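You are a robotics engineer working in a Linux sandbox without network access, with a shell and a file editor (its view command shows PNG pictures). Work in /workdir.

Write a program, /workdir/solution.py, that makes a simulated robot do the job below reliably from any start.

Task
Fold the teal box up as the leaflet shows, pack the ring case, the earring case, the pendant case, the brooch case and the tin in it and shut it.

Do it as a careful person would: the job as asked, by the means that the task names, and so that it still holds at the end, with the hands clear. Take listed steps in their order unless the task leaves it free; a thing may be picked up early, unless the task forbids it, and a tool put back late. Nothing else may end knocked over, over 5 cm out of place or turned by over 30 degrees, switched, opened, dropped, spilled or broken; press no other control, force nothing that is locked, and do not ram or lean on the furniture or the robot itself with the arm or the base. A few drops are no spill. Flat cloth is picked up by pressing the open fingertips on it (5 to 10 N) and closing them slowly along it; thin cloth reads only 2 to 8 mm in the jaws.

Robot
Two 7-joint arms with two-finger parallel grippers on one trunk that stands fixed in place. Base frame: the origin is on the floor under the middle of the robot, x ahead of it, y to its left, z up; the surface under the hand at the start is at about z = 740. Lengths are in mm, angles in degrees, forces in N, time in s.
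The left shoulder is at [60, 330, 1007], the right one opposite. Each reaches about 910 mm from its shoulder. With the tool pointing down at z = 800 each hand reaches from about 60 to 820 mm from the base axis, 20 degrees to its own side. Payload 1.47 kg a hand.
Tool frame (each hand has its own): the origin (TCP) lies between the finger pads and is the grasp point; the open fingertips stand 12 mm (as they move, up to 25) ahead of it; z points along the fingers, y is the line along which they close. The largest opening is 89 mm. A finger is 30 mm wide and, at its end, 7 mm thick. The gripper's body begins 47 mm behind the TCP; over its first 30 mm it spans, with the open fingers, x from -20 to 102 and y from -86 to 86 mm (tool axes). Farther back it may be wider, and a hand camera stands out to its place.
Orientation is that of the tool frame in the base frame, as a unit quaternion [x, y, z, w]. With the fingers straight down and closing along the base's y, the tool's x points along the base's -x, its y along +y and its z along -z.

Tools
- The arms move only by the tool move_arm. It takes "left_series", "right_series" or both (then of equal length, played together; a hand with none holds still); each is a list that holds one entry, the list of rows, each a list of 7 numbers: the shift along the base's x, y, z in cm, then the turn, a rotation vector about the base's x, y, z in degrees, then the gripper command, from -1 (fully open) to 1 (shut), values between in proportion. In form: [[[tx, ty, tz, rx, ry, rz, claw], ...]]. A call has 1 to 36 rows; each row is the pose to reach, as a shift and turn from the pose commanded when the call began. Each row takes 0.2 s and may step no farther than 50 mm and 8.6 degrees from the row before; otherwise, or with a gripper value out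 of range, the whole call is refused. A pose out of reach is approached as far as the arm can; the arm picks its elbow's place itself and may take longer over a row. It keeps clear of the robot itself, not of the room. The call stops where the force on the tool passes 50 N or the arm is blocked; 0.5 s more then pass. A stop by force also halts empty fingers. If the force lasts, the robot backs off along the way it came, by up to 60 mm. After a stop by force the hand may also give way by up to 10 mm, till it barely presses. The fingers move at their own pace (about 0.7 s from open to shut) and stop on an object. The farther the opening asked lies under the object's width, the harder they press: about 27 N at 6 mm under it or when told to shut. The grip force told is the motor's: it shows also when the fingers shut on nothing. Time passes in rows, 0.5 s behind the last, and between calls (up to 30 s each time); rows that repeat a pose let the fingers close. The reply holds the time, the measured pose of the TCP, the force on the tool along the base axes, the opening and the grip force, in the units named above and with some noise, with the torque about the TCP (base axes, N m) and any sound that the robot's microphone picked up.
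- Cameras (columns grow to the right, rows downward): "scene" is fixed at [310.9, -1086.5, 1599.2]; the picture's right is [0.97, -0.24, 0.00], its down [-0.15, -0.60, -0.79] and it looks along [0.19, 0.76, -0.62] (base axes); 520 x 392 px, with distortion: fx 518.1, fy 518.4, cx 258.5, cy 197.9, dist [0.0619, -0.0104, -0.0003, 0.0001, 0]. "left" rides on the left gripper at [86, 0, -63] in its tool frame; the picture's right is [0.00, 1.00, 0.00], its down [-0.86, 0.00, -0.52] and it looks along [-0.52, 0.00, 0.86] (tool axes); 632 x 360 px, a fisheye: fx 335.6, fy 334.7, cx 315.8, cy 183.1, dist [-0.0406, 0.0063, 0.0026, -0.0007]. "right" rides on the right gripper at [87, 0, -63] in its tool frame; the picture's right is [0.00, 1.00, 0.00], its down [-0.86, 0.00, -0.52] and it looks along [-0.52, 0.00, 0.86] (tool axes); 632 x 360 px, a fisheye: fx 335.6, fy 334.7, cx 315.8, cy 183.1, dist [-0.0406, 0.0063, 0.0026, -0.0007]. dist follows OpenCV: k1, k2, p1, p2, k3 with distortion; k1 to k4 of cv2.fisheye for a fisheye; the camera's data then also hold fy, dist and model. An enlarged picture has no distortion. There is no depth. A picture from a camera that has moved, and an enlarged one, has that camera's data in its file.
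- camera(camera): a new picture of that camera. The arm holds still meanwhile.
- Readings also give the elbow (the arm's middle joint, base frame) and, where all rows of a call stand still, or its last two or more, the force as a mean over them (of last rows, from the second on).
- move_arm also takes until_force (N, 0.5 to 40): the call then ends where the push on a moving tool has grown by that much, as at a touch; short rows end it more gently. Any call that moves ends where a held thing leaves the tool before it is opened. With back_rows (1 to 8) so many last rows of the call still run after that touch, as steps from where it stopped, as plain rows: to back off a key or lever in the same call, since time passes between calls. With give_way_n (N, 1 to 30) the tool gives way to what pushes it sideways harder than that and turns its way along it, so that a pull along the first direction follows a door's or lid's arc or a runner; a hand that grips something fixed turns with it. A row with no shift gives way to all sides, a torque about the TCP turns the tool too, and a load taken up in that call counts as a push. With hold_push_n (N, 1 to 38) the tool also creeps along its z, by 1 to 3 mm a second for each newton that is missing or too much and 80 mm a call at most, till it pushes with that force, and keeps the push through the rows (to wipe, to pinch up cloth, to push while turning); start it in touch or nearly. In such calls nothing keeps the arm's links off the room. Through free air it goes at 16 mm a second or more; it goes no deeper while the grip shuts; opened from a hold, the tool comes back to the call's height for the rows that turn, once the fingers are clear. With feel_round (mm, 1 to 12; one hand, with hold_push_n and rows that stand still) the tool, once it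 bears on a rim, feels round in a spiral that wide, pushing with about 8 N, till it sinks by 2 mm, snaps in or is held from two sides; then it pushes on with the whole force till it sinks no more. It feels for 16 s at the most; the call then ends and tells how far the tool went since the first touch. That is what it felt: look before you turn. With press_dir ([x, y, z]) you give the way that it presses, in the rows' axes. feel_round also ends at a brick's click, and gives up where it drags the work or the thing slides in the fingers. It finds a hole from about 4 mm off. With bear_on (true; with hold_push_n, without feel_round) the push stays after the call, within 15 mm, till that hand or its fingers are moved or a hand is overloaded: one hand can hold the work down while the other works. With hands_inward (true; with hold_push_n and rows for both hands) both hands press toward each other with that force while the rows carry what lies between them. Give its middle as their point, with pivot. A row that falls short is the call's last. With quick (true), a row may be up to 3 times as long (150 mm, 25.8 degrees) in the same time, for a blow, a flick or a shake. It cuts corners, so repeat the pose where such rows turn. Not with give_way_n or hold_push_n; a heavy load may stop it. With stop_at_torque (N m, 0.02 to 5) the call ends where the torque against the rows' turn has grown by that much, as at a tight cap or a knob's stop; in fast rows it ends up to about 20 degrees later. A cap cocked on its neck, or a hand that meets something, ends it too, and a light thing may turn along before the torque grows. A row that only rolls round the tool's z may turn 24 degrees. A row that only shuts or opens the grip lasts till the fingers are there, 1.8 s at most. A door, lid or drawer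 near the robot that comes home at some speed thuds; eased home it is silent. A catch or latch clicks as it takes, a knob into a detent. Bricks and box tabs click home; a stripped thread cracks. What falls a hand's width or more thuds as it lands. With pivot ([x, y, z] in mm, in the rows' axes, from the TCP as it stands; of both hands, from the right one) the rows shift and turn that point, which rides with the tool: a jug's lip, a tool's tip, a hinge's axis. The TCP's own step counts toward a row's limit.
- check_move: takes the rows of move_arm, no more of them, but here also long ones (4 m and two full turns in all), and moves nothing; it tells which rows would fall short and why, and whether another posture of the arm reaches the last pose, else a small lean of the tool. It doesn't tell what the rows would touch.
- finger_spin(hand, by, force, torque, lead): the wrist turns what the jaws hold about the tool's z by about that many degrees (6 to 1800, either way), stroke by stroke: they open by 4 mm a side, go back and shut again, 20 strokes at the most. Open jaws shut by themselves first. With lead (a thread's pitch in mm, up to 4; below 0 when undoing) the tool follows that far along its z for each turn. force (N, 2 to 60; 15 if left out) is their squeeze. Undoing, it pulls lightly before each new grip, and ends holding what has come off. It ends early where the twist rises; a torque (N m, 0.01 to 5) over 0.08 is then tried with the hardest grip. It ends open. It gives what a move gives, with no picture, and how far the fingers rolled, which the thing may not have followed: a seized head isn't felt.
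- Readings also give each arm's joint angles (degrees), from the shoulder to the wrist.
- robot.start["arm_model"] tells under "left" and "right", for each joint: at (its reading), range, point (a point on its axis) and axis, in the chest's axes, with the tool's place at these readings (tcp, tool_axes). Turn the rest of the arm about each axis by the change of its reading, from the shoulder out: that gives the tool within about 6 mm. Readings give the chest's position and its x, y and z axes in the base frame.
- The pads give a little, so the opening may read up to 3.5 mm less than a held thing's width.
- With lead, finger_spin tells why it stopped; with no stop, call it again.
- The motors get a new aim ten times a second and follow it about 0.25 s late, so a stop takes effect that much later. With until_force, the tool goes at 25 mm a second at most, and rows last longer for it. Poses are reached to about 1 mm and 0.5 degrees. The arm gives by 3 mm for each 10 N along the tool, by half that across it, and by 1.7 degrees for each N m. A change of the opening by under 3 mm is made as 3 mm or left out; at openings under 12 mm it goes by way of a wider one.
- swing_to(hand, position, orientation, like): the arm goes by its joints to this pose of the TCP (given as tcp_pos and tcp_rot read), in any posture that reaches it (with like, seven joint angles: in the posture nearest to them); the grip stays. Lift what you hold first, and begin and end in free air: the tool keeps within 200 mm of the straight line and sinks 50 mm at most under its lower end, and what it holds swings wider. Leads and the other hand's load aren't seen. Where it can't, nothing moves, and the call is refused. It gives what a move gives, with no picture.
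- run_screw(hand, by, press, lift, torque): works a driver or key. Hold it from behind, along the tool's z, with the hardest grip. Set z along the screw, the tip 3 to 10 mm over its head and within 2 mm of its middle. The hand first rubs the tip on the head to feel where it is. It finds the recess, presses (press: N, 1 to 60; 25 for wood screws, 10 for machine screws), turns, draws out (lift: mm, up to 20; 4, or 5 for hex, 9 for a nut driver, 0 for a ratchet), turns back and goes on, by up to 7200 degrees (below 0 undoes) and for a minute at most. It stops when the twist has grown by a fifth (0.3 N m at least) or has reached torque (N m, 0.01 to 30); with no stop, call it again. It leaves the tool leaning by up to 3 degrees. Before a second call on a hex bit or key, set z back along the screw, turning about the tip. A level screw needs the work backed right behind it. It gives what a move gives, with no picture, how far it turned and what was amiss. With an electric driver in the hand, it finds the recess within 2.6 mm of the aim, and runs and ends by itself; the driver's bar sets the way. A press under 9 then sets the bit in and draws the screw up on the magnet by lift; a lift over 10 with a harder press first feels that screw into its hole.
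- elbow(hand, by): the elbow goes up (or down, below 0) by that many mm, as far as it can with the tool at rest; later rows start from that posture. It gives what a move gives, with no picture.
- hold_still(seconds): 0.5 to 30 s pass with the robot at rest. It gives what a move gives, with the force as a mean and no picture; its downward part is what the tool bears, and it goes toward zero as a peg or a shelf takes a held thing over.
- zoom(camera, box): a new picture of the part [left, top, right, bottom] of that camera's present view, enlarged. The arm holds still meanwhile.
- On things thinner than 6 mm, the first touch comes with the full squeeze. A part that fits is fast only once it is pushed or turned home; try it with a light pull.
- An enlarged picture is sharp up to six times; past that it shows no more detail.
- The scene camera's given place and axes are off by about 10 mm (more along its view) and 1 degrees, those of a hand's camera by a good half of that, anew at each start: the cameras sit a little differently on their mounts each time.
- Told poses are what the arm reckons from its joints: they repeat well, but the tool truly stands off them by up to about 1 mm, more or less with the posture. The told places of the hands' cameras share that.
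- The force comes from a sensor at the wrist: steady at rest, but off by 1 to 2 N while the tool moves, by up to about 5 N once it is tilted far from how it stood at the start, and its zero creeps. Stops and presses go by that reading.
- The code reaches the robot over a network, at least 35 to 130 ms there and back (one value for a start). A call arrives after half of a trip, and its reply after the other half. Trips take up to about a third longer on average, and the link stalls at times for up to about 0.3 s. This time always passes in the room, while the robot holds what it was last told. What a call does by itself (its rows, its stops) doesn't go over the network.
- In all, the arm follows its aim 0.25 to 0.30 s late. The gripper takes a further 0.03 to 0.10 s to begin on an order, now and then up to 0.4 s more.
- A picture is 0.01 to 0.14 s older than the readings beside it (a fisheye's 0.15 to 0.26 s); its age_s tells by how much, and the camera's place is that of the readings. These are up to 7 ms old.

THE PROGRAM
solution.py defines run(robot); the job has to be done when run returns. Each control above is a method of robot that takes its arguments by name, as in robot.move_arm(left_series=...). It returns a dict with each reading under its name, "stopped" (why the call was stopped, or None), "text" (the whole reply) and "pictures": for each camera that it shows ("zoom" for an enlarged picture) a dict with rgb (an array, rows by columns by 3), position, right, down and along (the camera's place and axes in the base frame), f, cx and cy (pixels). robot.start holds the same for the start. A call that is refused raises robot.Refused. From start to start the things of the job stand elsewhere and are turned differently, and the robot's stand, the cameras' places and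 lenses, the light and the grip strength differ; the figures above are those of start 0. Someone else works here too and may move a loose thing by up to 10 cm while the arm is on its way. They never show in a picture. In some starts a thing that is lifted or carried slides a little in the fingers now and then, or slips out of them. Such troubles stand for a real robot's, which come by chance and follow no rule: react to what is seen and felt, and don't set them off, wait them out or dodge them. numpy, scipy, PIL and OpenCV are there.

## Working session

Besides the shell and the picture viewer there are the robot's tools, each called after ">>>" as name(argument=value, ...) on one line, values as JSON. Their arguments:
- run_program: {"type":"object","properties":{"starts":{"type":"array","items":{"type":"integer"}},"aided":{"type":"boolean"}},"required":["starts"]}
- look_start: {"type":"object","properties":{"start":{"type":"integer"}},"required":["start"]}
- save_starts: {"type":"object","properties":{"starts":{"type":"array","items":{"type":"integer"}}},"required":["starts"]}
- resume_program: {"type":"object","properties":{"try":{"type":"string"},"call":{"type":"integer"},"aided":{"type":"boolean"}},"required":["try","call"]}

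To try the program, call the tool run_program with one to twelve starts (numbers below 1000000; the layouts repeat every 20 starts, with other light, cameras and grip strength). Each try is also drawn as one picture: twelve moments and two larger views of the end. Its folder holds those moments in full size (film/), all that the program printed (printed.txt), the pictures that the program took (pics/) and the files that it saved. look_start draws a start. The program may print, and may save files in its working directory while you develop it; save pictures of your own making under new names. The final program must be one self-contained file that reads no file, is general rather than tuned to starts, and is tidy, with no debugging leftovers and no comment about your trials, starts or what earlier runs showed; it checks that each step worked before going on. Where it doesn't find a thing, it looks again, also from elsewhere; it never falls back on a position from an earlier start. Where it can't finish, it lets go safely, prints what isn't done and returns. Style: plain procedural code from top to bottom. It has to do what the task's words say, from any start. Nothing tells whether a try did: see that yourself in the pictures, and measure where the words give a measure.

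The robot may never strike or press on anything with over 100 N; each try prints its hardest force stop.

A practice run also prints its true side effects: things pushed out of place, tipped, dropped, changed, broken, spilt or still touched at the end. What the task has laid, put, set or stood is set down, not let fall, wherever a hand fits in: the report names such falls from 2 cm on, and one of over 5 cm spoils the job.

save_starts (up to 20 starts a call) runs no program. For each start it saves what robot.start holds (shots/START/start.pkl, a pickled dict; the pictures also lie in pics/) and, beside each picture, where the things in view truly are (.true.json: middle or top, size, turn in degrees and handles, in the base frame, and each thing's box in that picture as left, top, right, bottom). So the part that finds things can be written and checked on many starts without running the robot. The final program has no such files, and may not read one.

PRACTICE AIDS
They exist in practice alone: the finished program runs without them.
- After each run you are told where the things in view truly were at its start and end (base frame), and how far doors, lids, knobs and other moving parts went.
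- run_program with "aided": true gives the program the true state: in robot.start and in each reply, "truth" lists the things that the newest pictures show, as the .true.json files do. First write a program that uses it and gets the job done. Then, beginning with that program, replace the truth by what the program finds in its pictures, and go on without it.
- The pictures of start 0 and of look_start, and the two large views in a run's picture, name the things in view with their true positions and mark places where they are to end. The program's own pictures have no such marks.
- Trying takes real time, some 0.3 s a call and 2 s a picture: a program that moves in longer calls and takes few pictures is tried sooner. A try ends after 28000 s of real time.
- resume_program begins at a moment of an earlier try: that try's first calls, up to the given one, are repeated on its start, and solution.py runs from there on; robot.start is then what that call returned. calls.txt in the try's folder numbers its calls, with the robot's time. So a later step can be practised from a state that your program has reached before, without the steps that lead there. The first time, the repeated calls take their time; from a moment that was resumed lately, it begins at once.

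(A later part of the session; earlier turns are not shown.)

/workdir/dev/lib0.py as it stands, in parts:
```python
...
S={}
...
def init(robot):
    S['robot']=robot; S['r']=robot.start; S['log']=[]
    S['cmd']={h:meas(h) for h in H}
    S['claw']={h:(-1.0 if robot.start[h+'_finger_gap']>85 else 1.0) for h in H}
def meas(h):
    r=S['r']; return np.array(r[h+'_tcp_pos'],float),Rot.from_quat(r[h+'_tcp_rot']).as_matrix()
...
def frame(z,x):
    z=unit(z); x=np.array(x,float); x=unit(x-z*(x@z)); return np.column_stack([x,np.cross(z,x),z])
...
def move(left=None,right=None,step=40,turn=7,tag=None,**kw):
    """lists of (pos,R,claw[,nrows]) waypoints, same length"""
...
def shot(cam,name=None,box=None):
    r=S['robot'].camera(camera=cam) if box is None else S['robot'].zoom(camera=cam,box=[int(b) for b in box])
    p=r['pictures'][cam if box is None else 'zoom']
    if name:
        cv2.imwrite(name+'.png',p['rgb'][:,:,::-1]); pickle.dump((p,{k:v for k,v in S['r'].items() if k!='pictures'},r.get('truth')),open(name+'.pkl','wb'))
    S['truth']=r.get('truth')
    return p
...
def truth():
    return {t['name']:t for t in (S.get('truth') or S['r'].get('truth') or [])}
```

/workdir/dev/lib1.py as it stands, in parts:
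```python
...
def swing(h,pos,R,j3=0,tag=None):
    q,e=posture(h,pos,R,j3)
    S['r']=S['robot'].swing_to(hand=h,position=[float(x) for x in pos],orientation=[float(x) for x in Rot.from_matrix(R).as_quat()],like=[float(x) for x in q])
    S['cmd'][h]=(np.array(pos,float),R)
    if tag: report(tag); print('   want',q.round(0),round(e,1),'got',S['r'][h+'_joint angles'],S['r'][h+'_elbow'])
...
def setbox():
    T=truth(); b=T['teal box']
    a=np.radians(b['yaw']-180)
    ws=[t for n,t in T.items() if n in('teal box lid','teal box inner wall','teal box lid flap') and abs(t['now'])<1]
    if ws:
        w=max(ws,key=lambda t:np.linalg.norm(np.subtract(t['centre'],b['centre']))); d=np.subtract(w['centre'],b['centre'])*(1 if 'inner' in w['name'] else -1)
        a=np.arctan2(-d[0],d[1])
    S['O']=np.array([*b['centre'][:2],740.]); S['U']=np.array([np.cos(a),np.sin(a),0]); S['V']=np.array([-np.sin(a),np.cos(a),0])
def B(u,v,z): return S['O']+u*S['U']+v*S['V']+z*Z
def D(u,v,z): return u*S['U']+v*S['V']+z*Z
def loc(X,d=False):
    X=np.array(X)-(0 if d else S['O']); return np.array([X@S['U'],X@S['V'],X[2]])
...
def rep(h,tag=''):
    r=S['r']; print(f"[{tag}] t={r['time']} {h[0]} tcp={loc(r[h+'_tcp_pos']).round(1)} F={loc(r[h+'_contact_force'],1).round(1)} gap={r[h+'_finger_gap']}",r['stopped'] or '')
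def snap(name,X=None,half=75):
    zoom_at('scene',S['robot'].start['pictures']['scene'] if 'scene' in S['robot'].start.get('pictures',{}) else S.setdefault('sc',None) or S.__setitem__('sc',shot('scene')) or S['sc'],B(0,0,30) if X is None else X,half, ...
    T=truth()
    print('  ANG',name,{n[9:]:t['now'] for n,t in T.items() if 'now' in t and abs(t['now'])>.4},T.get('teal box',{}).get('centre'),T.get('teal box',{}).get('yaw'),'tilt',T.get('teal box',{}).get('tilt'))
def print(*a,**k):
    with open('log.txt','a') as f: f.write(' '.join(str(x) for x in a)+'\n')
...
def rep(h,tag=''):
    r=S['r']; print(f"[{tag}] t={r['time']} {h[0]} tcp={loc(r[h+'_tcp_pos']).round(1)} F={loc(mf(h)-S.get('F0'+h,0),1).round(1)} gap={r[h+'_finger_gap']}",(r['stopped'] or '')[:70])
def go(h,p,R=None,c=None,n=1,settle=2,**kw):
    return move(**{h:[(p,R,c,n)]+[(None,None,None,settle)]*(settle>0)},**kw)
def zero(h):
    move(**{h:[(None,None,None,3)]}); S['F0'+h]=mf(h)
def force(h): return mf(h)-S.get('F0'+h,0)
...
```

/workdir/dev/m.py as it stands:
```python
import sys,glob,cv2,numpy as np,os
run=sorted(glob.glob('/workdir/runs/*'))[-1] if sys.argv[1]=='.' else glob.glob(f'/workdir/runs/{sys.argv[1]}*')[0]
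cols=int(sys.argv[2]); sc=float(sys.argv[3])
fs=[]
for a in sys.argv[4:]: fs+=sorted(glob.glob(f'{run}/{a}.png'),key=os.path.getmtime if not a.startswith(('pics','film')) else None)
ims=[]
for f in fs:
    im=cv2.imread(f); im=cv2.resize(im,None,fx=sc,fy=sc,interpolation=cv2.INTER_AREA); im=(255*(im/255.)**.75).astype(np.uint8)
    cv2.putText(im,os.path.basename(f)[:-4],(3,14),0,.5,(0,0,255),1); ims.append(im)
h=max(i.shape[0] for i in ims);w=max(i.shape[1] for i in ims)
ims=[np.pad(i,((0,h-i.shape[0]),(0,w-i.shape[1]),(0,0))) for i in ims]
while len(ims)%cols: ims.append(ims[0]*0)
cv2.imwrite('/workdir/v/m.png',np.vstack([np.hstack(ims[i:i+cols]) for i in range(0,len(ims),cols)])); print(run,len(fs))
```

View /workdir/v/m.png

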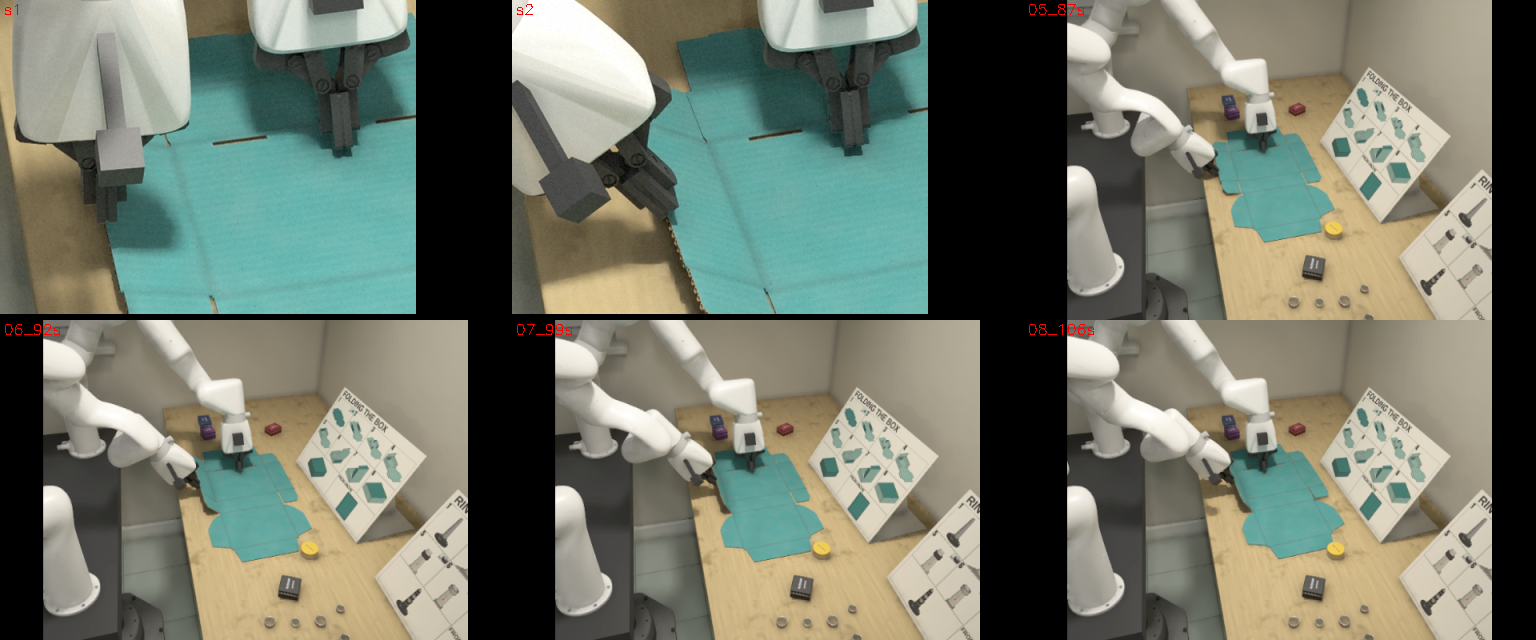

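```bash
cd /workdir
cat > dev/lib2.py <<'E'
FH,BH='left','right'
def tip(h):
    p,R=meas(h); return loc(p+25*R[:,2])
def Fl(h): return loc(force(h),1)
def tool(z,x): return frame(D(*z),D(*x))
def at(t,R,c=1,n=1): return (B(*t)-25*R[:,2],R,c,n)
def nudge(h,d,settle=2): return go(h,S['cmd'][h][0]+D(*d),settle=settle)
def resync():
    shot('scene'); setbox()
def lean(h,u,v,R,lat=(0,0),N=35):
    """press the shut fingertips on the card"""
    low=3+np.abs(R[2,:2])@[15,7]
    go(h,*at((u,v,low+40),R)[:3],settle=0); go(h,*at((u,v,low+3),R)[:3],n=3,settle=0); zero(h)
    for want in (4,12,22,N,N,N):
        F=Fl(h); e=np.array([*(np.array(lat)*want/N-F[:2]),want-F[2]])
        if want==N and np.abs(e).max()<3: break
        nudge(h,-e*[.6,.6,.3]-[0,0,3*(F[2]<1)])
    rep(h,'lean')
def unlean(h,up=80):
    p,R=meas(h); move(**{h:[(p+Z*2,R,None,3),(p+Z*up,R,None)]})
def lift(h,hinge,out,L,top,R,N=14):
    hinge=np.array([*hinge,1.5]); out=np.array([*out,0.])
    side=-7*out
    go(h,*at(hinge+out*(L+5)-side+[0,0,40],R)[:3],settle=0); go(h,*at(hinge+out*(L+5)-side+[0,0,1.5],R)[:3],n=3,settle=0); zero(h)
    for i in range(8):
        nudge(h,(0,0,-1.2))
        if Fl(h)[2]>1.5: break
    z0=tip(h)[2]; rep(h,'table')
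    for i in range(12):
        F=Fl(h); n=F@out
        if n>N-1.5: break
        nudge(h,-out*np.clip((N-n)*.5,1,4)+[0,0,.25*(F[2]-2)])
    c0=tip(h); rep(h,'edge'); print('  edge at',(c0+side-hinge)@out,'z',c0[2],z0)
    O=c0-out*L; a=0
    for b in np.linspace(0,top,6)[1:]:
        e=lambda a:out*np.cos(np.radians(a))+Z*np.sin(np.radians(a))
        F=Fl(h); Fw=N*e(b)-min(b/25,1)*4.5*e(b+90)
        d=O+L*e(b)-tip(h); dF=(Fw-F)*[.6,.6,.3]
        if a>0: d-=e(a)*((O+L*e(a)-tip(h))@e(a)); dF=(N*e(b)-(F@e(a))*e(a)-min(b/25,1)*4.5*e(b+90)+min(a/25,1)*4.5*e(a+90))*[.6,.6,.3]
        go(h,S['cmd'][h][0]+D(*(d-dF)),n=2)
        r=tip(h)-O; a=np.degrees(np.arctan2(r[2],r@out)); F=Fl(h)
        print(f'  lift a={a:.1f} r={np.linalg.norm(r):.1f} N={F@e(a):.1f} T={-F@e(a+90):.1f}')
    p,_=meas(h); move(**{h:[(p+D(*e(a))*3,None,None,2),(p+D(*out)*35+Z*3,None,None,3)]})
def pushover(h,hinge,out,L,a0,tops,R,name):
    hinge=np.array([*hinge,1.5]); out=np.array([*out,0.]); r=L-9
    def P(a):
        s,c=np.sin(np.radians(a)),np.cos(np.radians(a))
        return hinge+out*((L if a<90 else r)*c+1.5*s+7)+Z*(L*s-9 if a<90 else r*s-1.5*c)
    def A():
        d=tip(h)-7*out-hinge; return np.degrees(np.arctan2(d[2],d@out)+1.5/r)
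    move(**{h:[at(P(a0)+out*15+Z*20,R),at(P(a0)+out*15,R)]}); zero(h)
    cur=a0
    for top in tops:
        move(**{h:[at(P(a),R) for a in np.arange(cur,top,6)]+[at(P(top),R),(None,None,None,2)]})
        for a in (top,top-12,top-24):
            if a<top: go(h,*at(P(a),R)[:3],n=2)
            F=Fl(h); d=tip(h)-7*out-hinge; print(f'  over cmd={a} is={A():.1f} M={(F@out)*d[2]-F[2]*(d@out):.0f} F={F.round(1)}',tr(name) if a==top else '')
        cur=top-50
        move(**{h:[at(P(a),R) for a in np.arange(top-24,cur-1,-6)]}); print('  rest',tr(name))
    move(**{h:[at(P(cur)+out*10+Z*50,R)]})
def tr(name):
    for c in ('scene','left','right'):
        shot(c); T=truth()
        if 'teal box '+name in T: return T['teal box '+name]['now']
def ear(h,su,sv,tops,R,name):
    hinge=np.array([su*101.5,sv*78.3,0]); Rl=np.array([loc(R[:,i],1) for i in range(3)])
    def P(a):
        s,c=np.sin(np.radians(a)),np.cos(np.radians(a))
        e=np.array([-su*s,sv*c,0]); n=np.array([su*c,sv*s,0])
        pts=np.array([x*Rl[0]+y*Rl[1] for x,y in ((15,7),(15,-7),(-15,7),(-15,-7),(7.5,14),(7.5,-14),(-7.5,14),(-7.5,-14))])
        return hinge+e*40+n*(1.5+(pts@n).max())+[0,0,32]
    move(**{h:[at(P(0)+[su*15,0,60],R),at(P(0)+[su*15,0,0],R)]}); zero(h); cur=0
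    for top in tops:
        move(**{h:[at(P(a),R) for a in np.arange(cur,top,10)]+[at(P(top),R),(None,None,None,2)]}); print('  ear',top,Fl(h).round(1),tr(name))
        cur=top-45
        move(**{h:[at(P(a),R) for a in np.arange(top,cur-1,-15)]}); print('  rest',tr(name))
    move(**{h:[at(P(cur)+[0,0,60],R)]})
E
cat > dev/e5.py <<'E'
def run(robot):
    init(robot); setbox()
    RF=tool((0,-.33,-1),(0,1,0)); RB=tool((0,0,-1),(0,-1,0))
    swing(FH,B(0,150,200),RF,0); swing(BH,B(-100,-60,200),RB,0)
    move(left=(None,None,1,4),right=(None,None,1,4))
    for su,name in ((-1,'right side'),(1,'left side')):
        lean(FH,-su*30,50,RF,lat=(su*5,0)); resync(); print(truth()['teal box']['centre'])
        R=tool((su*.05,0,-1),(0,-1,0))
        go(BH,*at((su*150,-30,110),R)[:3],settle=0)
        lift(BH,(su*101.5,-30),(su,0),58,65,R); a0=tr(name); print('rest',a0); resync(); print(truth()['teal box']['centre']); rep(FH)
        pushover(BH,(su*101.5,-30),(su,0),58,a0,(100,115,124) if su<0 else (122,),RB,name)
        snap(f'side{su}',half=90)
        if su<0: unlean(FH,20)
        go(BH,*at((su*120,-90,110),RB)[:3],settle=0)
    resync()
    ear(BH,1,-1,(100,125),RB,'left back ear')
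    go(BH,*at((-110,-120,110),RB)[:3],settle=0)
    ear(BH,-1,-1,(125,),RB,'right back ear')
    go(BH,*at((0,-130,110),RB)[:3],settle=0)
    unlean(FH,110); move(left=at((0,130,120),tool((0,0,-1),(0,1,0))))
    lean(BH,0,-50,tool((0,.2,-1),(0,-1,0))); resync()
    RF=tool((0,0,-1),(0,1,0))
    for su,name in ((-1,'right front ear'),(1,'left front ear')):
        go(FH,*at((su*110,120,110),RF)[:3],settle=0)
        ear(FH,su,1,(125,),RF,name)
    go(FH,*at((0,200,120),RF)[:3],settle=0)
    snap('ears',half=90)
E
cat dev/lib0.py dev/lib1.py dev/lib2.py dev/e5.py > solution.py
```

```text
(no output)
```

>>> run_program(starts=[0], aided=true)

```text
start 0: the program ran to its end; ended at 209 s after 159 calls; force stops 0; side effects: order box is still touched; picture: runs/009_start0/film.png
truly, at the start (base frame, mm): teal box middle [536.0, 15.0, 741.0], turned 177.0 degrees; ring case middle [496.0, 320.0, 756.0], turned 15.0 degrees; teal box inside top [536.0, 14.0, 743.0], turned 177.0 degrees; earring case middle [749.0, 296.0, 753.0], turned 25.0 degrees; pendant case middle [498.0, 411.0, 753.0], turned 91.0 degrees; brooch case middle [573.0, -449.0, 754.0], turned -118.0 degrees; tin middle [664.0, -342.0, 752.0], turned 113.0 degrees; teal box inner wall middle [544.0, 190.0, 741.0], turned to -0.0 degrees (shut 90.0, open 0.0); teal box wall top middle [542.0, 158.0, 741.0], turned to -0.0 degrees (shut 90.0, open 0.0); teal box right front ear middle [410.0, 129.0, 741.0], turned to -0.0 degrees (shut 90.0, open 0.0); teal box front wall middle [541.0, 126.0, 741.0], turned to -0.0 degrees (shut 90.0, open 0.0); teal box right lid wing middle [407.0, -199.0, 741.0], turned to 0.0 degrees (shut 90.0, open 0.0); teal box right back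 ear middle [401.0, -86.0, 741.0], turned to 0.0 degrees (shut 90.0, open 0.0); teal box lid middle [526.0, -201.0, 741.0], turned to 0.0 degrees (shut 90.0, open 0.0); teal box back wall middle [531.0, -95.0, 741.0], turned to -0.0 degrees (shut 90.0, open 0.0); teal box left front ear middle [671.0, 117.0, 741.0], turned to -0.0 degrees (shut 90.0, open 0.0)
truly, at the end (base frame, mm): teal box middle [558.0, 7.0, 741.0], turned 172.0 degrees; ring case middle [496.0, 320.0, 756.0], turned 15.0 degrees; teal box inside top [558.0, 5.0, 743.0], turned 172.0 degrees; earring case middle [749.0, 296.0, 753.0], turned 25.0 degrees; pendant case middle [498.0, 411.0, 753.0], turned 91.0 degrees; brooch case middle [573.0, -449.0, 754.0], turned -118.0 degrees; tin middle [664.0, -342.0, 752.0], turned 113.0 degrees; teal box back wall middle [542.0, -103.0, 742.0], turned to 0.1 degrees (shut 90.0, open 0.0); teal box right side middle [439.0, 24.0, 764.0], turned to 49.2 degrees (shut 90.0, open 0.0); teal box right back ear middle [423.0, -82.0, 763.0], turned to 0.0 degrees (shut 90.0, open 0.0); teal box left side middle [684.0, -12.0, 756.0], turned to 29.9 degrees (shut 90.0, open 0.0); teal box left back ear middle [668.0, -119.0, 756.0], turned to 0.0 degrees (shut 90.0, open 0.0); teal box inner wall middle [584.0, 180.0, 742.0], turned to -0.0 degrees (shut 90.0, open 0.0); teal box wall top middle [579.0, 148.0, 742.0], turned to -0.0 degrees (shut 90.0, open 0.0); teal box lid middle [526.0, -207.0, 742.0], turned to -0.1 degrees (shut 90.0, open 0.0); teal box front wall middle [575.0, 116.0, 742.0], turned to 0.2 degrees (shut 90.0, open 0.0)
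truly, parts that move: teal box inner wall turns from 90 (shut) to 0 (open) degrees: -0 at the start, -0 to -0 on the way, -0 at the end; teal box wall top turns from 90 (shut) to 0 (open) degrees: -0 at the start, -0 to -0 on the way, -0 at the end; teal box right front ear turns from 90 (shut) to 0 (open) degrees: -0 at the start, -1.5 to -0 on the way, -1.5 at the end; teal box front wall turns from 90 (shut) to 0 (open) degrees: -0 at the start, -0 to 0.2 on the way, 0.2 at the end; teal box right lid wing turns from 90 (shut) to 0 (open) degrees: 0 at the start, 0 to 0 on the way, 0 at the end; teal box right back ear turns from 90 (shut) to 0 (open) degrees: 0 at the start, 0 to 0 on the way, 0 at the end; teal box lid turns from 90 (shut) to 0 (open) degrees: 0 at the start, -0.1 to 0 on the way, -0.1 at the end; teal box back wall turns from 90 (shut) to 0 (open) degrees: -0 at the start, -0 to 0.1 on the way, 0.1 at the end
```

```bash
cd /workdir; dev/L | sed -e 's/gap=[0-9.]*//g'; python3 dev/m.py . 3 .9 'side*' ears
```

```text
[lean] t=24.9 l tcp=[31.6 57.6 30.5] F=[-7.2  0.8 29.7]  
[537.0, 15.0, 741.0]
[table] t=36.6 r tcp=[-170.   -29.8   24.2] F=[-1.1 -0.4  4.8]  
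[edge] t=47.7 r tcp=[-156.1  -32.    24.4] F=[-13.3  -3.5   4.4]  
  edge at 49.32807700039399 z -0.5394256573539451 -0.7693309238345591
  lift a=13.4 r=55.3 N=7.8 T=3.2
  lift a=26.6 r=53.2 N=11.9 T=4.2
  lift a=49.6 r=48.6 N=0.0 T=0.2
  lift a=55.1 r=42.8 N=0.1 T=0.1
  lift a=72.8 r=38.2 N=-0.0 T=0.1
rest 6.1
[549.0, 15.0, 741.0]
[] t=56.5 l tcp=[27.1 58.2 30.6] F=[ 2.5  0.5 26.6]  
  over cmd=100 is=99.6 M=135 F=[-2.7 -0.   0.5] 98.3
  over cmd=88 is=88.2 M=93 F=[-1.9 -0.5 -0.2] 
  over cmd=76 is=73.6 M=69 F=[-1.4 -0.3 -0.2] 
  rest 51.3
  over cmd=115 is=114.7 M=141 F=[-2.8  1.1  0.5] 112.5
  over cmd=103 is=103.4 M=91 F=[-1.9 -0.4 -0.2] 
  over cmd=91 is=90.8 M=72 F=[-1.5  0.2 -0.4] 
  rest 66.1
  over cmd=124 is=123.9 M=123 F=[-2.3  0.7  1. ] 121.5
  over cmd=112 is=112.2 M=84 F=[-1.6  0.1  0.4] 
  over cmd=100 is=100.1 M=73 F=[-1.6  0.2 -0.7] 
  rest 75.7
  ANG side-1 {'right side': 63.5} [550.0, 15.0, 741.0] -180.0 tilt 0
[lean] t=98.6 l tcp=[-30.8  57.8  30.5] F=[ 2.3  0.8 30.5]  
[549.0, 15.0, 741.0]
[table] t=111.4 r tcp=[170.4 -30.8  24.3] F=[ 0.2 -0.3  4.1]  
[edge] t=120.0 r tcp=[157.5 -35.8  24.3] F=[13.  -2.7  1.2]  
  edge at 50.732208282621144 z -0.639720704262345 -0.6657648238312959
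  lift a=12.0 r=56.2 N=11.9 T=3.1
  lift a=27.5 r=56.0 N=10.8 T=3.9
  lift a=40.7 r=56.1 N=11.2 T=3.8
  lift a=52.5 r=56.5 N=10.9 T=3.7
  lift a=65.8 r=56.8 N=11.8 T=3.6
rest 30.0
[544.0, 14.0, 741.0]
[] t=128.8 l tcp=[-29.8  57.6  30.3] F=[-2.7  1.3 33. ]  
   TXT right hand out of reach, approached as far as the arm can: row 1 (row 1: the arm is stretched; short by 3.0 mm and 1.0 degrees)
  over cmd=122 is=114.3 M=3 F=[ 0.1 -0.  -0. ] 30.0
  over cmd=110 is=106.1 M=3 F=[0. 0. 0.] 
  over cmd=98 is=98.2 M=8 F=[0.1 0.  0.1] 
  rest 30.0
  ANG side1 {'right side': 63.4, 'left side': 30.0} [544.0, 14.0, 741.0] 178.0 tilt 0
  ear 100 [-0.  -0.1 -0.1] 0.0
  rest 0.0
  ear 125 [ 0.   0.1 -0.1] 0.0
  rest 0.0
  ear 125 [-0.  -0.1 -0.2] 0.0
  rest 0.0
[lean] t=185.2 r tcp=[ -0.7 -53.8  29. ] F=[-2.3 -0.7 25.7]  
  ear 125 [ 11.8  -3.9 -10.4] -1.5
  rest -1.5
  ear 125 [-0.2 -0.1  0.2] 0.0
  rest 0.0
  ANG ears {'right side': 49.2, 'left side': 29.9} [558.0, 7.0, 741.0] 172.0 tilt 0
/workdir/runs/009_start0 3
```

```bash
cd /workdir
python3 - <<'E'
s=open('/workdir/dev/lib2.py').read()
a=s.index("    cur=a0\n    for top in tops:"); b=s.index("def tr(name)")
s=s[:a]+'''    cur=a0
    for top,dwell in tops:
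        move(**{h:[at(P(a),R) for a in np.arange(cur,top,8)]+[at(P(top),R),(None,None,None,2)]})
        F=Fl(h); d=tip(h)-7*out-hinge; print(f'  over cmd={top} is={A():.1f} M={(F@out)*d[2]-F[2]*(d@out):.0f} F={F.round(1)}',tr(name))
        if dwell:
            S['r']=S['robot'].hold_still(seconds=dwell); print('   after dwell',dwell,Fl(h).round(1))
        cur=.55*top-20
        move(**{h:[at(P(a),R) for a in np.arange(top,cur,-8)]+[at(P(cur),R)]}); print('  rest',tr(name),Fl(h).round(1))
    move(**{h:[at(P(cur)+out*10+Z*50,R)]})
'''+s[b:]
s=s.replace("cur=top-45\n","cur=.5*top-20\n")
open('/workdir/dev/lib2.py','w').write(s)
E
cat > dev/e6.py <<'E'
def run(robot):
    init(robot); setbox()
    RF=tool((0,-.33,-1),(0,1,0)); RB=tool((0,0,-1),(0,-1,0))
    swing(FH,B(0,150,200),RF,0); swing(BH,B(-100,-60,200),RB,0)
    move(left=(None,None,1,4),right=(None,None,1,4))
    su,name=-1,'right side'
    lean(FH,-su*35,50,RF,lat=(-su*6,0)); resync(); print(truth()['teal box']['centre'])
    R=tool((su*.05,0,-1),(0,-1,0))
    go(BH,*at((su*150,-30,110),R)[:3],settle=0)
    lift(BH,(su*101.5,-30),(su,0),58,65,R); a0=tr(name); print('rest',a0); resync(); print(truth()['teal box']['centre']); rep(FH)
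    pushover(BH,(su*101.5,-30),(su,0),58,a0,((95,0),(95,20),(95,0),(130,0),(150,0),(165,0),(178,0),(178,15)),RB,name)
    robot.hold_still(seconds=30); print('later',tr(name))
    snap(f'side{su}',half=90)
    resync()
    go(BH,*at((-110,-120,110),RB)[:3],settle=0)
    ear(BH,-1,-1,(90,125,150),RB,'right back ear')
    go(BH,*at((-50,-130,130),RB)[:3],settle=0)
    snap('ears',half=90)
    # drag test
    nudge(FH,(0,0,6)); rep(FH); go(FH,S['cmd'][FH][0]+D(-70,0,0),n=10); rep(FH); unlean(FH); resync(); print(truth()['teal box'])
E
cat dev/lib0.py dev/lib1.py dev/lib2.py dev/e6.py > solution.py
```

```text
(no output)
```

>>> run_program(starts=[0], aided=true)

```text
start 0: the program ran to its end; ended at 204 s after 97 calls; force stops 1, the hardest at 122 N; side effects: none; picture: runs/010_start0/film.png
truly, at the start (base frame, mm): teal box middle [536.0, 15.0, 741.0], turned 177.0 degrees; ring case middle [496.0, 320.0, 756.0], turned 15.0 degrees; teal box inside top [536.0, 14.0, 743.0], turned 177.0 degrees; earring case middle [749.0, 296.0, 753.0], turned 25.0 degrees; pendant case middle [498.0, 411.0, 753.0], turned 91.0 degrees; brooch case middle [573.0, -449.0, 754.0], turned -118.0 degrees; tin middle [664.0, -342.0, 752.0], turned 113.0 degrees; teal box inner wall middle [544.0, 190.0, 741.0], turned to -0.0 degrees (shut 90.0, open 0.0); teal box wall top middle [542.0, 158.0, 741.0], turned to -0.0 degrees (shut 90.0, open 0.0); teal box right front ear middle [410.0, 129.0, 741.0], turned to -0.0 degrees (shut 90.0, open 0.0); teal box front wall middle [541.0, 126.0, 741.0], turned to -0.0 degrees (shut 90.0, open 0.0); teal box right lid wing middle [407.0, -199.0, 741.0], turned to 0.0 degrees (shut 90.0, open 0.0);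 teal box right back ear middle [401.0, -86.0, 741.0], turned to 0.0 degrees (shut 90.0, open 0.0); teal box lid middle [526.0, -201.0, 741.0], turned to 0.0 degrees (shut 90.0, open 0.0); teal box back wall middle [531.0, -95.0, 741.0], turned to -0.0 degrees (shut 90.0, open 0.0); teal box left front ear middle [671.0, 117.0, 741.0], turned to -0.0 degrees (shut 90.0, open 0.0)
truly, at the end (base frame, mm): teal box middle [560.0, 28.0, 742.0], turned -177.0 degrees; ring case middle [496.0, 320.0, 756.0], turned 15.0 degrees; teal box inside top [560.0, 26.0, 743.0], turned -177.0 degrees; earring case middle [749.0, 296.0, 753.0], turned 25.0 degrees; pendant case middle [498.0, 411.0, 753.0], turned 91.0 degrees; brooch case middle [573.0, -449.0, 754.0], turned -118.0 degrees; tin middle [664.0, -342.0, 752.0], turned 113.0 degrees; teal box right back ear middle [465.0, -85.0, 771.0], turned to -6.3 degrees (shut 90.0, open 0.0); teal box right side middle [462.0, 22.0, 770.0], turned to 97.0 degrees (shut 90.0, open 0.0); teal box right front ear middle [436.0, 120.0, 773.0], turned to -44.9 degrees (shut 90.0, open 0.0); teal box front wall middle [554.0, 138.0, 742.0], turned to 0.7 degrees (shut 90.0, open 0.0); teal box wall top middle [552.0, 171.0, 742.0], turned to 0.0 degrees (shut 90.0, open 0.0); teal box back wall middle [566.0, -83.0, 741.0], turned to -0.0 degrees (shut 90.0, open 0.0); teal box right lid wing middle [453.0, -198.0, 742.0], turned to 0.1 degrees (shut 90.0, open 0.0); teal box lid middle [572.0, -188.0, 741.0], turned to 0.0 degrees (shut 90.0, open 0.0); teal box inner wall middle [550.0, 202.0, 743.0], turned to 0.0 degrees (shut 90.0, open 0.0)
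truly, parts that move: teal box inner wall turns from 90 (shut) to 0 (open) degrees: -0 at the start, -0 to -0 on the way, 0 at the end; teal box wall top turns from 90 (shut) to 0 (open) degrees: -0 at the start, -0 to -0 on the way, 0 at the end; teal box right front ear turns from 90 (shut) to 0 (open) degrees: -0 at the start, -78.9 to -0 on the way, -44.9 at the end; teal box front wall turns from 90 (shut) to 0 (open) degrees: -0 at the start, -0 to 0.9 on the way, 0.7 at the end; teal box right lid wing turns from 90 (shut) to 0 (open) degrees: 0 at the start, 0 to 0.1 on the way, 0.1 at the end; teal box right back ear turns from 90 (shut) to 0 (open) degrees: 0 at the start, -78.9 to 1.5 on the way, -6.3 at the end; teal box lid turns from 90 (shut) to 0 (open) degrees: 0 at the start, 0 to 0 on the way, 0 at the end; teal box back wall turns from 90 (shut) to 0 (open) degrees: -0 at the start, -0 to -0 on the way, -0 at the end
```

```bash
cd /workdir; dev/L | sed -e 's/gap=[0-9.]*//g'; python3 dev/m.py . 3 .9 'side*' ears
```

```text
[lean] t=26.6 l tcp=[33.5 57.6 30.4] F=[ 3.3  0.8 28.4]  
[536.0, 15.0, 741.0]
[table] t=37.9 r tcp=[-170.2  -29.8   24.3] F=[ 0.5 -0.   1.5]  
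[edge] t=44.1 r tcp=[-163.6  -29.9   24.2] F=[-13.3  -0.9   4.2]  
  edge at 56.764663911015305 z -0.7447395005050339 -0.6709828508649025
  lift a=11.7 r=56.5 N=10.5 T=2.9
  lift a=25.5 r=55.9 N=14.7 T=4.0
  lift a=49.0 r=52.2 N=-0.1 T=0.0
  lift a=54.8 r=45.6 N=-0.0 T=0.1
  lift a=70.5 r=41.2 N=-0.1 T=0.0
rest 6.6
[539.0, 15.0, 741.0]
[] t=52.8 l tcp=[32.1 57.3 30.7] F=[ 4.7  1.  27.9]  
  over cmd=95 is=93.7 M=138 F=[-2.8  1.   0.5] 93.5
  rest 31.1 [-0.2  0.1  1.1]
  over cmd=95 is=95.3 M=131 F=[-2.6  1.1  1.4] 94.8
   after dwell 20 [-2.1  0.2  1.3]
  rest 31.7 [-0.3  0.5  1.4]
  over cmd=95 is=94.4 M=107 F=[-2.1  0.4  1.7] 94.4
  rest 31.2 [-0.3  0.8  1.5]
  over cmd=130 is=128.9 M=141 F=[-1.8  0.2  2.3] 127.1
  rest 51.4 [-0.5  0.7  1.4]
  over cmd=150 is=146.0 M=507 F=[-6.  -2.5  8.1] 142.7
  rest 63.6 [-0.4 -0.6  1.6]
  over cmd=165 is=157.4 M=1136 F=[-11.7  -6.6  19.4] 154.9
  rest 80.9 [-0.1  0.   0.2]
  over cmd=178 is=165.2 M=1265 F=[-11.   -7.   22.8] 161.7
  rest 89.9 [ 0.1  0.  -0.1]
  over cmd=178 is=165.2 M=1245 F=[-10.4  -7.1  22.6] 161.7
   after dwell 15 [-10.1  -6.9  22.5]
  rest 96.8 [ 0.3 -0.1  0.2]
later 96.7
  ANG side-1 {'right side': 96.7, 'right back ear': -45.2, 'right front ear': -45.2} [539.0, 15.0, 741.0] 179.0 tilt 0
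  ear 90 [-1.9 -2.5  0.4] -1.3
  rest -4.6
  ear 125 [ 0.5 -0.1 -2.5] -4.4
  rest 1.5
  ear 150 [ 0.1 -0.3 -3.5] -6.1
  rest 1.2
  ANG ears {'front wall': 0.7, 'right side': 97.0, 'right back ear': -6.3, 'left front ear': 1.0, 'right front ear': -44.9} [560.0, 28.0, 741.0] -177.0 tilt 0
[] t=199.6 l tcp=[32.6 57.8 35.7] F=[-0.1  0.3  0.2]  
[] t=202.6 l tcp=[-36.6  58.   36.1] F=[0.1 0.1 0. ]  
{'name': 'teal box', 'centre': [560.0, 28.0, 742.0], 'size': [203.0, 163.0, 3.0], 'yaw': -177.0, 'tilt': 0, 'foot_top_z': [740.0, 743.0]}
/workdir/runs/010_start0 2
```

View /workdir/v/m.png

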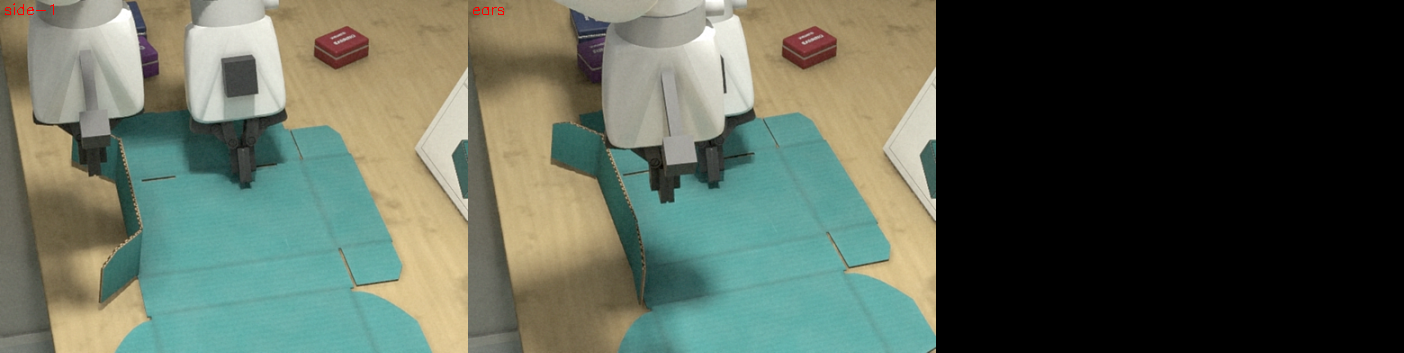

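```bash
cd /workdir
cat > dev/lib2.py <<'E'
FH,BH='left','right'
def gap_of(c): return 44.45*(1-c)
def claw_of(g): return 1-g/44.45
def reach(g): return -30+np.sqrt(55**2-(g/2-8.6)**2)
def tip(h):
    p,R=meas(h); return loc(p+reach(S['r'][h+'_finger_gap'])*R[:,2])
def Fl(h): return loc(force(h),1)
def tool(z,x): return frame(D(*z),D(*x))
def at(t,R,g=0,n=1): return (B(*t)-reach(g)*R[:,2],R,claw_of(g),n)
def to(h,*w,**kw): return move(**{h:list(w)},**kw)
STILL=(None,None,None,2)
def nudge(h,d,settle=2): return go(h,S['cmd'][h][0]+D(*d),settle=settle)
def down(h,t,R,g=0,f=8):
    r=to(h,at(t,R,g),until_force=f,step=5)
    if r['stopped']: rep(h,'DOWN STOPPED')
    return not r['stopped']
def resync():
    shot('scene'); setbox(); b=truth()['teal box']; print('  box',b['centre'],b['yaw'],b['tilt'])
def state(tag=''):
    T={}
    for c in ('scene','left','right'): shot(c); T.update(truth())
    print('  STATE',tag,{n[9:]:t['now'] for n,t in T.items() if 'now' in t and abs(t['now'])>.9},T['teal box']['centre'],T['teal box']['yaw'],T['teal box']['tilt'])
def tr(name):
    for c in ('scene','left','right'):
        shot(c); T=truth()
        if 'teal box '+name in T: return T['teal box '+name]['now']
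def lean(h,u,v,R,lat=(0,0),N=35):
    low=3+np.abs(R[2,:2])@[15,7]
    to(h,at((u,v,95),R)); to(h,at((u,v,low+20),R),step=20); down(h,(u,v,low+2),R); zero(h)
    for want in (5,14,24,N,N,N):
        F=Fl(h); e=np.array([*(np.array(lat)*want/N-F[:2]),want-F[2]])
        if want==N and np.abs(e).max()<3: break
        nudge(h,-e*[.6,.6,.35]-[0,0,2*(F[2]<1)])
    rep(h,'lean')
def unlean(h,up=90):
    p,R=meas(h); to(h,(p+Z*2,R,None,3),(p+Z*up,R,None))
def cs(a): return np.cos(np.radians(a)),np.sin(np.radians(a))
def seat(h,hinge,out,L,R,N):
    """fingertip on the table, pushing on the free edge"""
    p=hinge+out*(L+12); p[2]=0
    to(h,at(p+[0,0,tip(h)[2]],R),at(p+[0,0,14],R),step=20); down(h,p+[0,0,2],R); zero(h)
    for i in range(8):
        nudge(h,(0,0,-1.2))
        if Fl(h)[2]>1.5: break
    for i in range(12):
        F=Fl(h); n=F@out
        if n>N-1.5: break
        nudge(h,-out*np.clip((N-n)*.6,1,5)+[0,0,.25*(F[2]-2)])
    rep(h,'seat')
def lift(h,out,L,a0,a1,N,T=4):
    e=lambda a:out*cs(a)[0]+Z*cs(a)[1]
    C=np.array([.65,.65,.3]); p0=S['cmd'][h][0]; F0=Fl(h); c0=tip(h)
    to(h,*[(p0+D(*(L*(e(a)-e(a0))-C*(N*e(a)-T*min(1,(a-a0)/15)*e(a+90)-F0))),None,None) for a in np.linspace(a0,a1,7)[1:]],STILL)
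    r=tip(h)-c0+L*e(a0); a=np.degrees(np.arctan2(r[2],r@out)); F=Fl(h)
    print(f'  lift a={a:.1f} r={np.linalg.norm(r):.1f} N={F@e(a):.1f} T={-F@e(a+90):.1f}')
    return a,np.linalg.norm(F)
def letgo(h,out,d=30):
    p,_=meas(h); to(h,(p+D(*out)*3,None,None,1),(p+D(*out)*d,None,None,3))
def side(h,su,R,name,dwell=0):
    out=np.array([su,0,0.]); hinge=np.array([su*101.5,(30 if h==FH else -30),1.5])
    to(h,at(hinge+out*70+Z*60,R))
    seat(h,hinge,out,58,R,14); lift(h,out,58,0,36,14); print('   ',tr(name)); letgo(h,out,22); a0=tr(name); print('  rest',a0)
    seat(h,hinge,out,58,R,7); c=tip(h); a,f=lift(h,out,58,a0,60,7); print('   ',tr(name))
    r=50
    def P(a):
        c,s=cs(a); return hinge+out*((58 if a<90 else r)*c+1.5*s+7)+Z*(58*s-8 if a<90 else r*s-1.5*c)
    to(h,*[at(P(a),R) for a in np.arange(68,124,7.5)],at(P(123),R),STILL); print('  over',Fl(h).round(1),tr(name))
    if dwell: S['r']=S['robot'].hold_still(seconds=dwell); print('  dwell',Fl(h).round(1))
    to(h,at(P(105),R),at(P(90)+Z*3,R),at(P(90)+out*40+Z*8,R),at(P(90)+out*40+Z*50,R),step=15); print('  rest',tr(name))
def ear(h,su,sv,R,name):
    P=lambda u,v,z=30:at((su*u,sv*(78.3+v),z),R)
    to(h,P(150,45,100)); down(h,(su*150,sv*123.3,30),R); zero(h)
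    for u,v in ((90,45),(72,32),(68,12),(70,-12),(74,-24)):
        to(h,P(u,v),STILL,step=10); print('  ear',u,v,Fl(h).round(1),tr(name),tr(name.split()[0]+' side'))
    to(h,P(68,10),P(62,50),P(62,50,100),step=15); print('  rest',tr(name))
E
cat > dev/e7.py <<'E'
def run(robot):
    init(robot); setbox()
    RF=tool((0,-.3,-1),(0,1,0)); RB=tool((0,.3,-1),(0,-1,0))
    VF=tool((0,0,-1),(0,1,0)); VB=tool((0,0,-1),(0,-1,0))
    swing(FH,B(0,150,200),RF,0); swing(BH,B(-100,-60,200),VB,0)
    move(left=(None,None,1,4),right=(None,None,1,4))
    lean(FH,30,50,RF,lat=(7,0)); resync()
    side(BH,-1,tool((-.05,0,-1),(0,-1,0)),'right side',30)
    to(BH,at((-60,-130,120),RB)); unlean(FH); to(FH,at((120,90,110),tool((.17,0,-1),(0,1,0))))
    lean(BH,-25,-50,RB,lat=(-7,0)); resync()
    side(FH,1,tool((.17,0,-1),(0,1,0)),'left side',0); resync()
    ear(FH,1,1,tool((.17,0,-1),(0,1,0)),'left front ear')
    to(FH,at((0,150,110),VF))
    ear(FH,-1,1,VF,'right front ear')
    to(FH,at((0,150,110),RF)); unlean(BH); to(BH,at((0,-130,110),VB))
    lean(FH,0,30,RF); resync()
    ear(BH,-1,-1,VB,'right back ear')
    to(BH,at((0,-150,110),VB))
    ear(BH,1,-1,tool((.17,0,-1),(0,-1,0)),'left back ear')
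    to(BH,at((0,-150,110),RB)); unlean(FH); to(FH,at((0,200,120),VF))
    state(); snap('ears',half=90)
E
cat dev/lib0.py dev/lib1.py dev/lib2.py dev/e7.py > solution.py
```

```text
(no output)
```

>>> run_program(starts=[0], aided=true)

```text
start 0: the program ran to its end; ended at 248 s after 188 calls; force stops 1, the hardest at 50 N; side effects: none; picture: runs/011_start0/film.png
truly, at the start (base frame, mm): teal box middle [536.0, 15.0, 741.0], turned 177.0 degrees; ring case middle [496.0, 320.0, 756.0], turned 15.0 degrees; teal box inside top [536.0, 14.0, 743.0], turned 177.0 degrees; earring case middle [749.0, 296.0, 753.0], turned 25.0 degrees; pendant case middle [498.0, 411.0, 753.0], turned 91.0 degrees; brooch case middle [573.0, -449.0, 754.0], turned -118.0 degrees; tin middle [664.0, -342.0, 752.0], turned 113.0 degrees; teal box inner wall middle [544.0, 190.0, 741.0], turned to -0.0 degrees (shut 90.0, open 0.0); teal box wall top middle [542.0, 158.0, 741.0], turned to -0.0 degrees (shut 90.0, open 0.0); teal box right front ear middle [410.0, 129.0, 741.0], turned to -0.0 degrees (shut 90.0, open 0.0); teal box front wall middle [541.0, 126.0, 741.0], turned to -0.0 degrees (shut 90.0, open 0.0); teal box right lid wing middle [407.0, -199.0, 741.0], turned to 0.0 degrees (shut 90.0, open 0.0); teal box right back ear middle [401.0, -86.0, 741.0], turned to 0.0 degrees (shut 90.0, open 0.0); teal box lid middle [526.0, -201.0, 741.0], turned to 0.0 degrees (shut 90.0, open 0.0); teal box back wall middle [531.0, -95.0, 741.0], turned to -0.0 degrees (shut 90.0, open 0.0); teal box left front ear middle [671.0, 117.0, 741.0], turned to -0.0 degrees (shut 90.0, open 0.0)
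truly, at the end (base frame, mm): teal box middle [476.0, 35.0, 742.0], turned 179.0 degrees; ring case middle [496.0, 320.0, 756.0], turned 15.0 degrees; teal box inside top [476.0, 33.0, 743.0], turned 179.0 degrees; earring case middle [749.0, 296.0, 753.0], turned 25.0 degrees; pendant case middle [498.0, 411.0, 753.0], turned 91.0 degrees; brooch case middle [573.0, -449.0, 754.0], turned -118.0 degrees; tin middle [664.0, -342.0, 752.0], turned 113.0 degrees; teal box left back ear middle [582.0, -74.0, 770.0], turned to 1.5 degrees (shut 90.0, open 0.0); teal box left lid wing middle [593.0, -186.0, 742.0], turned to 0.1 degrees (shut 90.0, open 0.0); teal box lid middle [474.0, -181.0, 741.0], turned to -0.0 degrees (shut 90.0, open 0.0); teal box left front ear middle [585.0, 142.0, 770.0], turned to 0.8 degrees (shut 90.0, open 0.0); teal box back wall middle [475.0, -76.0, 741.0], turned to -0.0 degrees (shut 90.0, open 0.0); teal box inner wall middle [478.0, 210.0, 742.0], turned to 1.1 degrees (shut 90.0, open 0.0); teal box wall top middle [477.0, 178.0, 742.0], turned to 0.7 degrees (shut 90.0, open 0.0); teal box front wall middle [477.0, 146.0, 742.0], turned to 0.0 degrees (shut 90.0, open 0.0); teal box right back ear middle [388.0, -50.0, 779.0], turned to 74.9 degrees (shut 90.0, open 0.0)
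truly, parts that move: teal box inner wall turns from 90 (shut) to 0 (open) degrees: -0 at the start, -0 to 1.4 on the way, 1.1 at the end; teal box wall top turns from 90 (shut) to 0 (open) degrees: -0 at the start, -0 to 7.6 on the way, 0.7 at the end; teal box right front ear turns from 90 (shut) to 0 (open) degrees: -0 at the start, -0 to 134.2 on the way, 69.3 at the end; teal box front wall turns from 90 (shut) to 0 (open) degrees: -0 at the start, -12 to 1 on the way, 0 at the end; teal box right lid wing turns from 90 (shut) to 0 (open) degrees: 0 at the start, 0 to 0 on the way, 0 at the end; teal box right back ear turns from 90 (shut) to 0 (open) degrees: 0 at the start, 0 to 142.5 on the way, 74.9 at the end; teal box lid turns from 90 (shut) to 0 (open) degrees: 0 at the start, -0.5 to 0 on the way, -0 at the end; teal box back wall turns from 90 (shut) to 0 (open) degrees: -0 at the start, -3.8 to 2.8 on the way, -0 at the end
```

```bash
cd /workdir; dev/L | sed -e 's/gap=[0-9.]*//g'; tail -1 $(ls -d runs/* | tail -1)/calls.txt; python3 dev/m.py . 3 1 ears
```

```text
[lean] t=28.2 l tcp=[29.  57.4 30.3] F=[ 4.7  0.4 31.4]  
  box [536.0, 15.0, 741.0] 177.0 0
[seat] t=41.1 r tcp=[-164.2  -29.8   24.2] F=[-13.5  -2.5   8.4]  
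  lift a=35.4 r=56.1 N=10.1 T=4.1
    34.3
  rest 12.1
[seat] t=53.3 r tcp=[-169.9  -29.9   24.2] F=[-6.1 -1.5  5. ]  
  lift a=61.1 r=58.1 N=6.3 T=3.4
    62.5
  over [-2.   0.7  1.6] 118.9
  dwell [-1.9  0.8  1.5]
  rest 69.8
[lean] t=109.0 r tcp=[-22.1 -56.3  29.5] F=[-7.5 -0.2 31.9]  
  box [539.0, 15.0, 741.0] 179.0 0
[seat] t=123.5 l tcp=[159.9  33.3  25.4] F=[13.  -0.3  0.3]  
  lift a=36.8 r=56.8 N=9.7 T=3.7
    36.7
  rest 13.8
[seat] t=136.1 l tcp=[168.1  30.7  27.1] F=[ 6.2 -1.1  0.4]  
  lift a=60.5 r=61.7 N=9.1 T=2.8
    58.5
  over [ 0.3 -0.2 -1.1] 124.8
  rest 64.1
  box [538.0, 16.0, 741.0] -180.0 0
  ear 90 45 [ 6.3  0.2 -0.4] 22.1 106.6
  ear 72 32 [13.2 12.1 -0.2] 23.2 111.4
  ear 68 12 [12.7 19.1  6.4] 23.1 120.2
  ear 70 -12 [5.6 4.2 4.7] -5.0 137.1
  ear 74 -24 [2.3 2.  2.3] -3.2 135.7
  rest 1.8
  ear 90 45 [-0.4  0.5  0.1] 40.8 89.7
  ear 72 32 [-0.4  0.2  0.1] 66.7 87.3
  ear 68 12 [-0.   0.8  0.1] 90.3 81.6
  ear 70 -12 [0.3 0.5 0.1] 120.2 74.0
  ear 74 -24 [0.3 0.7 0.1] 134.2 70.3
  rest 69.7
[lean] t=201.7 l tcp=[ 1.  36.8 30.4] F=[-1.5 -0.  31.2]  
  box [535.0, 14.0, 741.0] -177.0 0
  ear 90 45 [-1.  -0.2 -0.2] 35.4 90.4
  ear 72 32 [-0.4 -0.9  0.2] 68.3 87.1
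  ear 68 12 [-0.2 -1.1  0.2] 99.1 80.2
  ear 70 -12 [ 0.3 -0.6  0.1] 130.3 70.8
  ear 74 -24 [ 0.3 -0.6  0. ] 142.4 67.8
  rest 75.0
  ear 90 45 [ 8.1 -0.1 -1. ] 13.3 111.0
  ear 72 32 [ 0.3 -0.3 -0.1] 6.4 94.8
  ear 68 12 [ 0.3 -0.2 -0.1] 2.9 86.9
  ear 70 -12 [ 0.1 -0.3 -0. ] 1.5 82.7
  ear 74 -24 [ 0.1  0.  -0. ] 1.5 78.0
  rest 1.5
  STATE  {'left back ear': 1.5, 'inner wall': 1.1, 'right back ear': 74.9} [476.0, 35.0, 742.0] 179.0 0
  ANG ears {'left back ear': 1.5, 'left front ear': 0.8, 'inner wall': 1.1, 'wall top': 0.7, 'right back ear': 74.9} [476.0, 35.0, 742.0] 179.0 tilt 0
188 248.2 s zoom
/workdir/runs/011_start0 1
```

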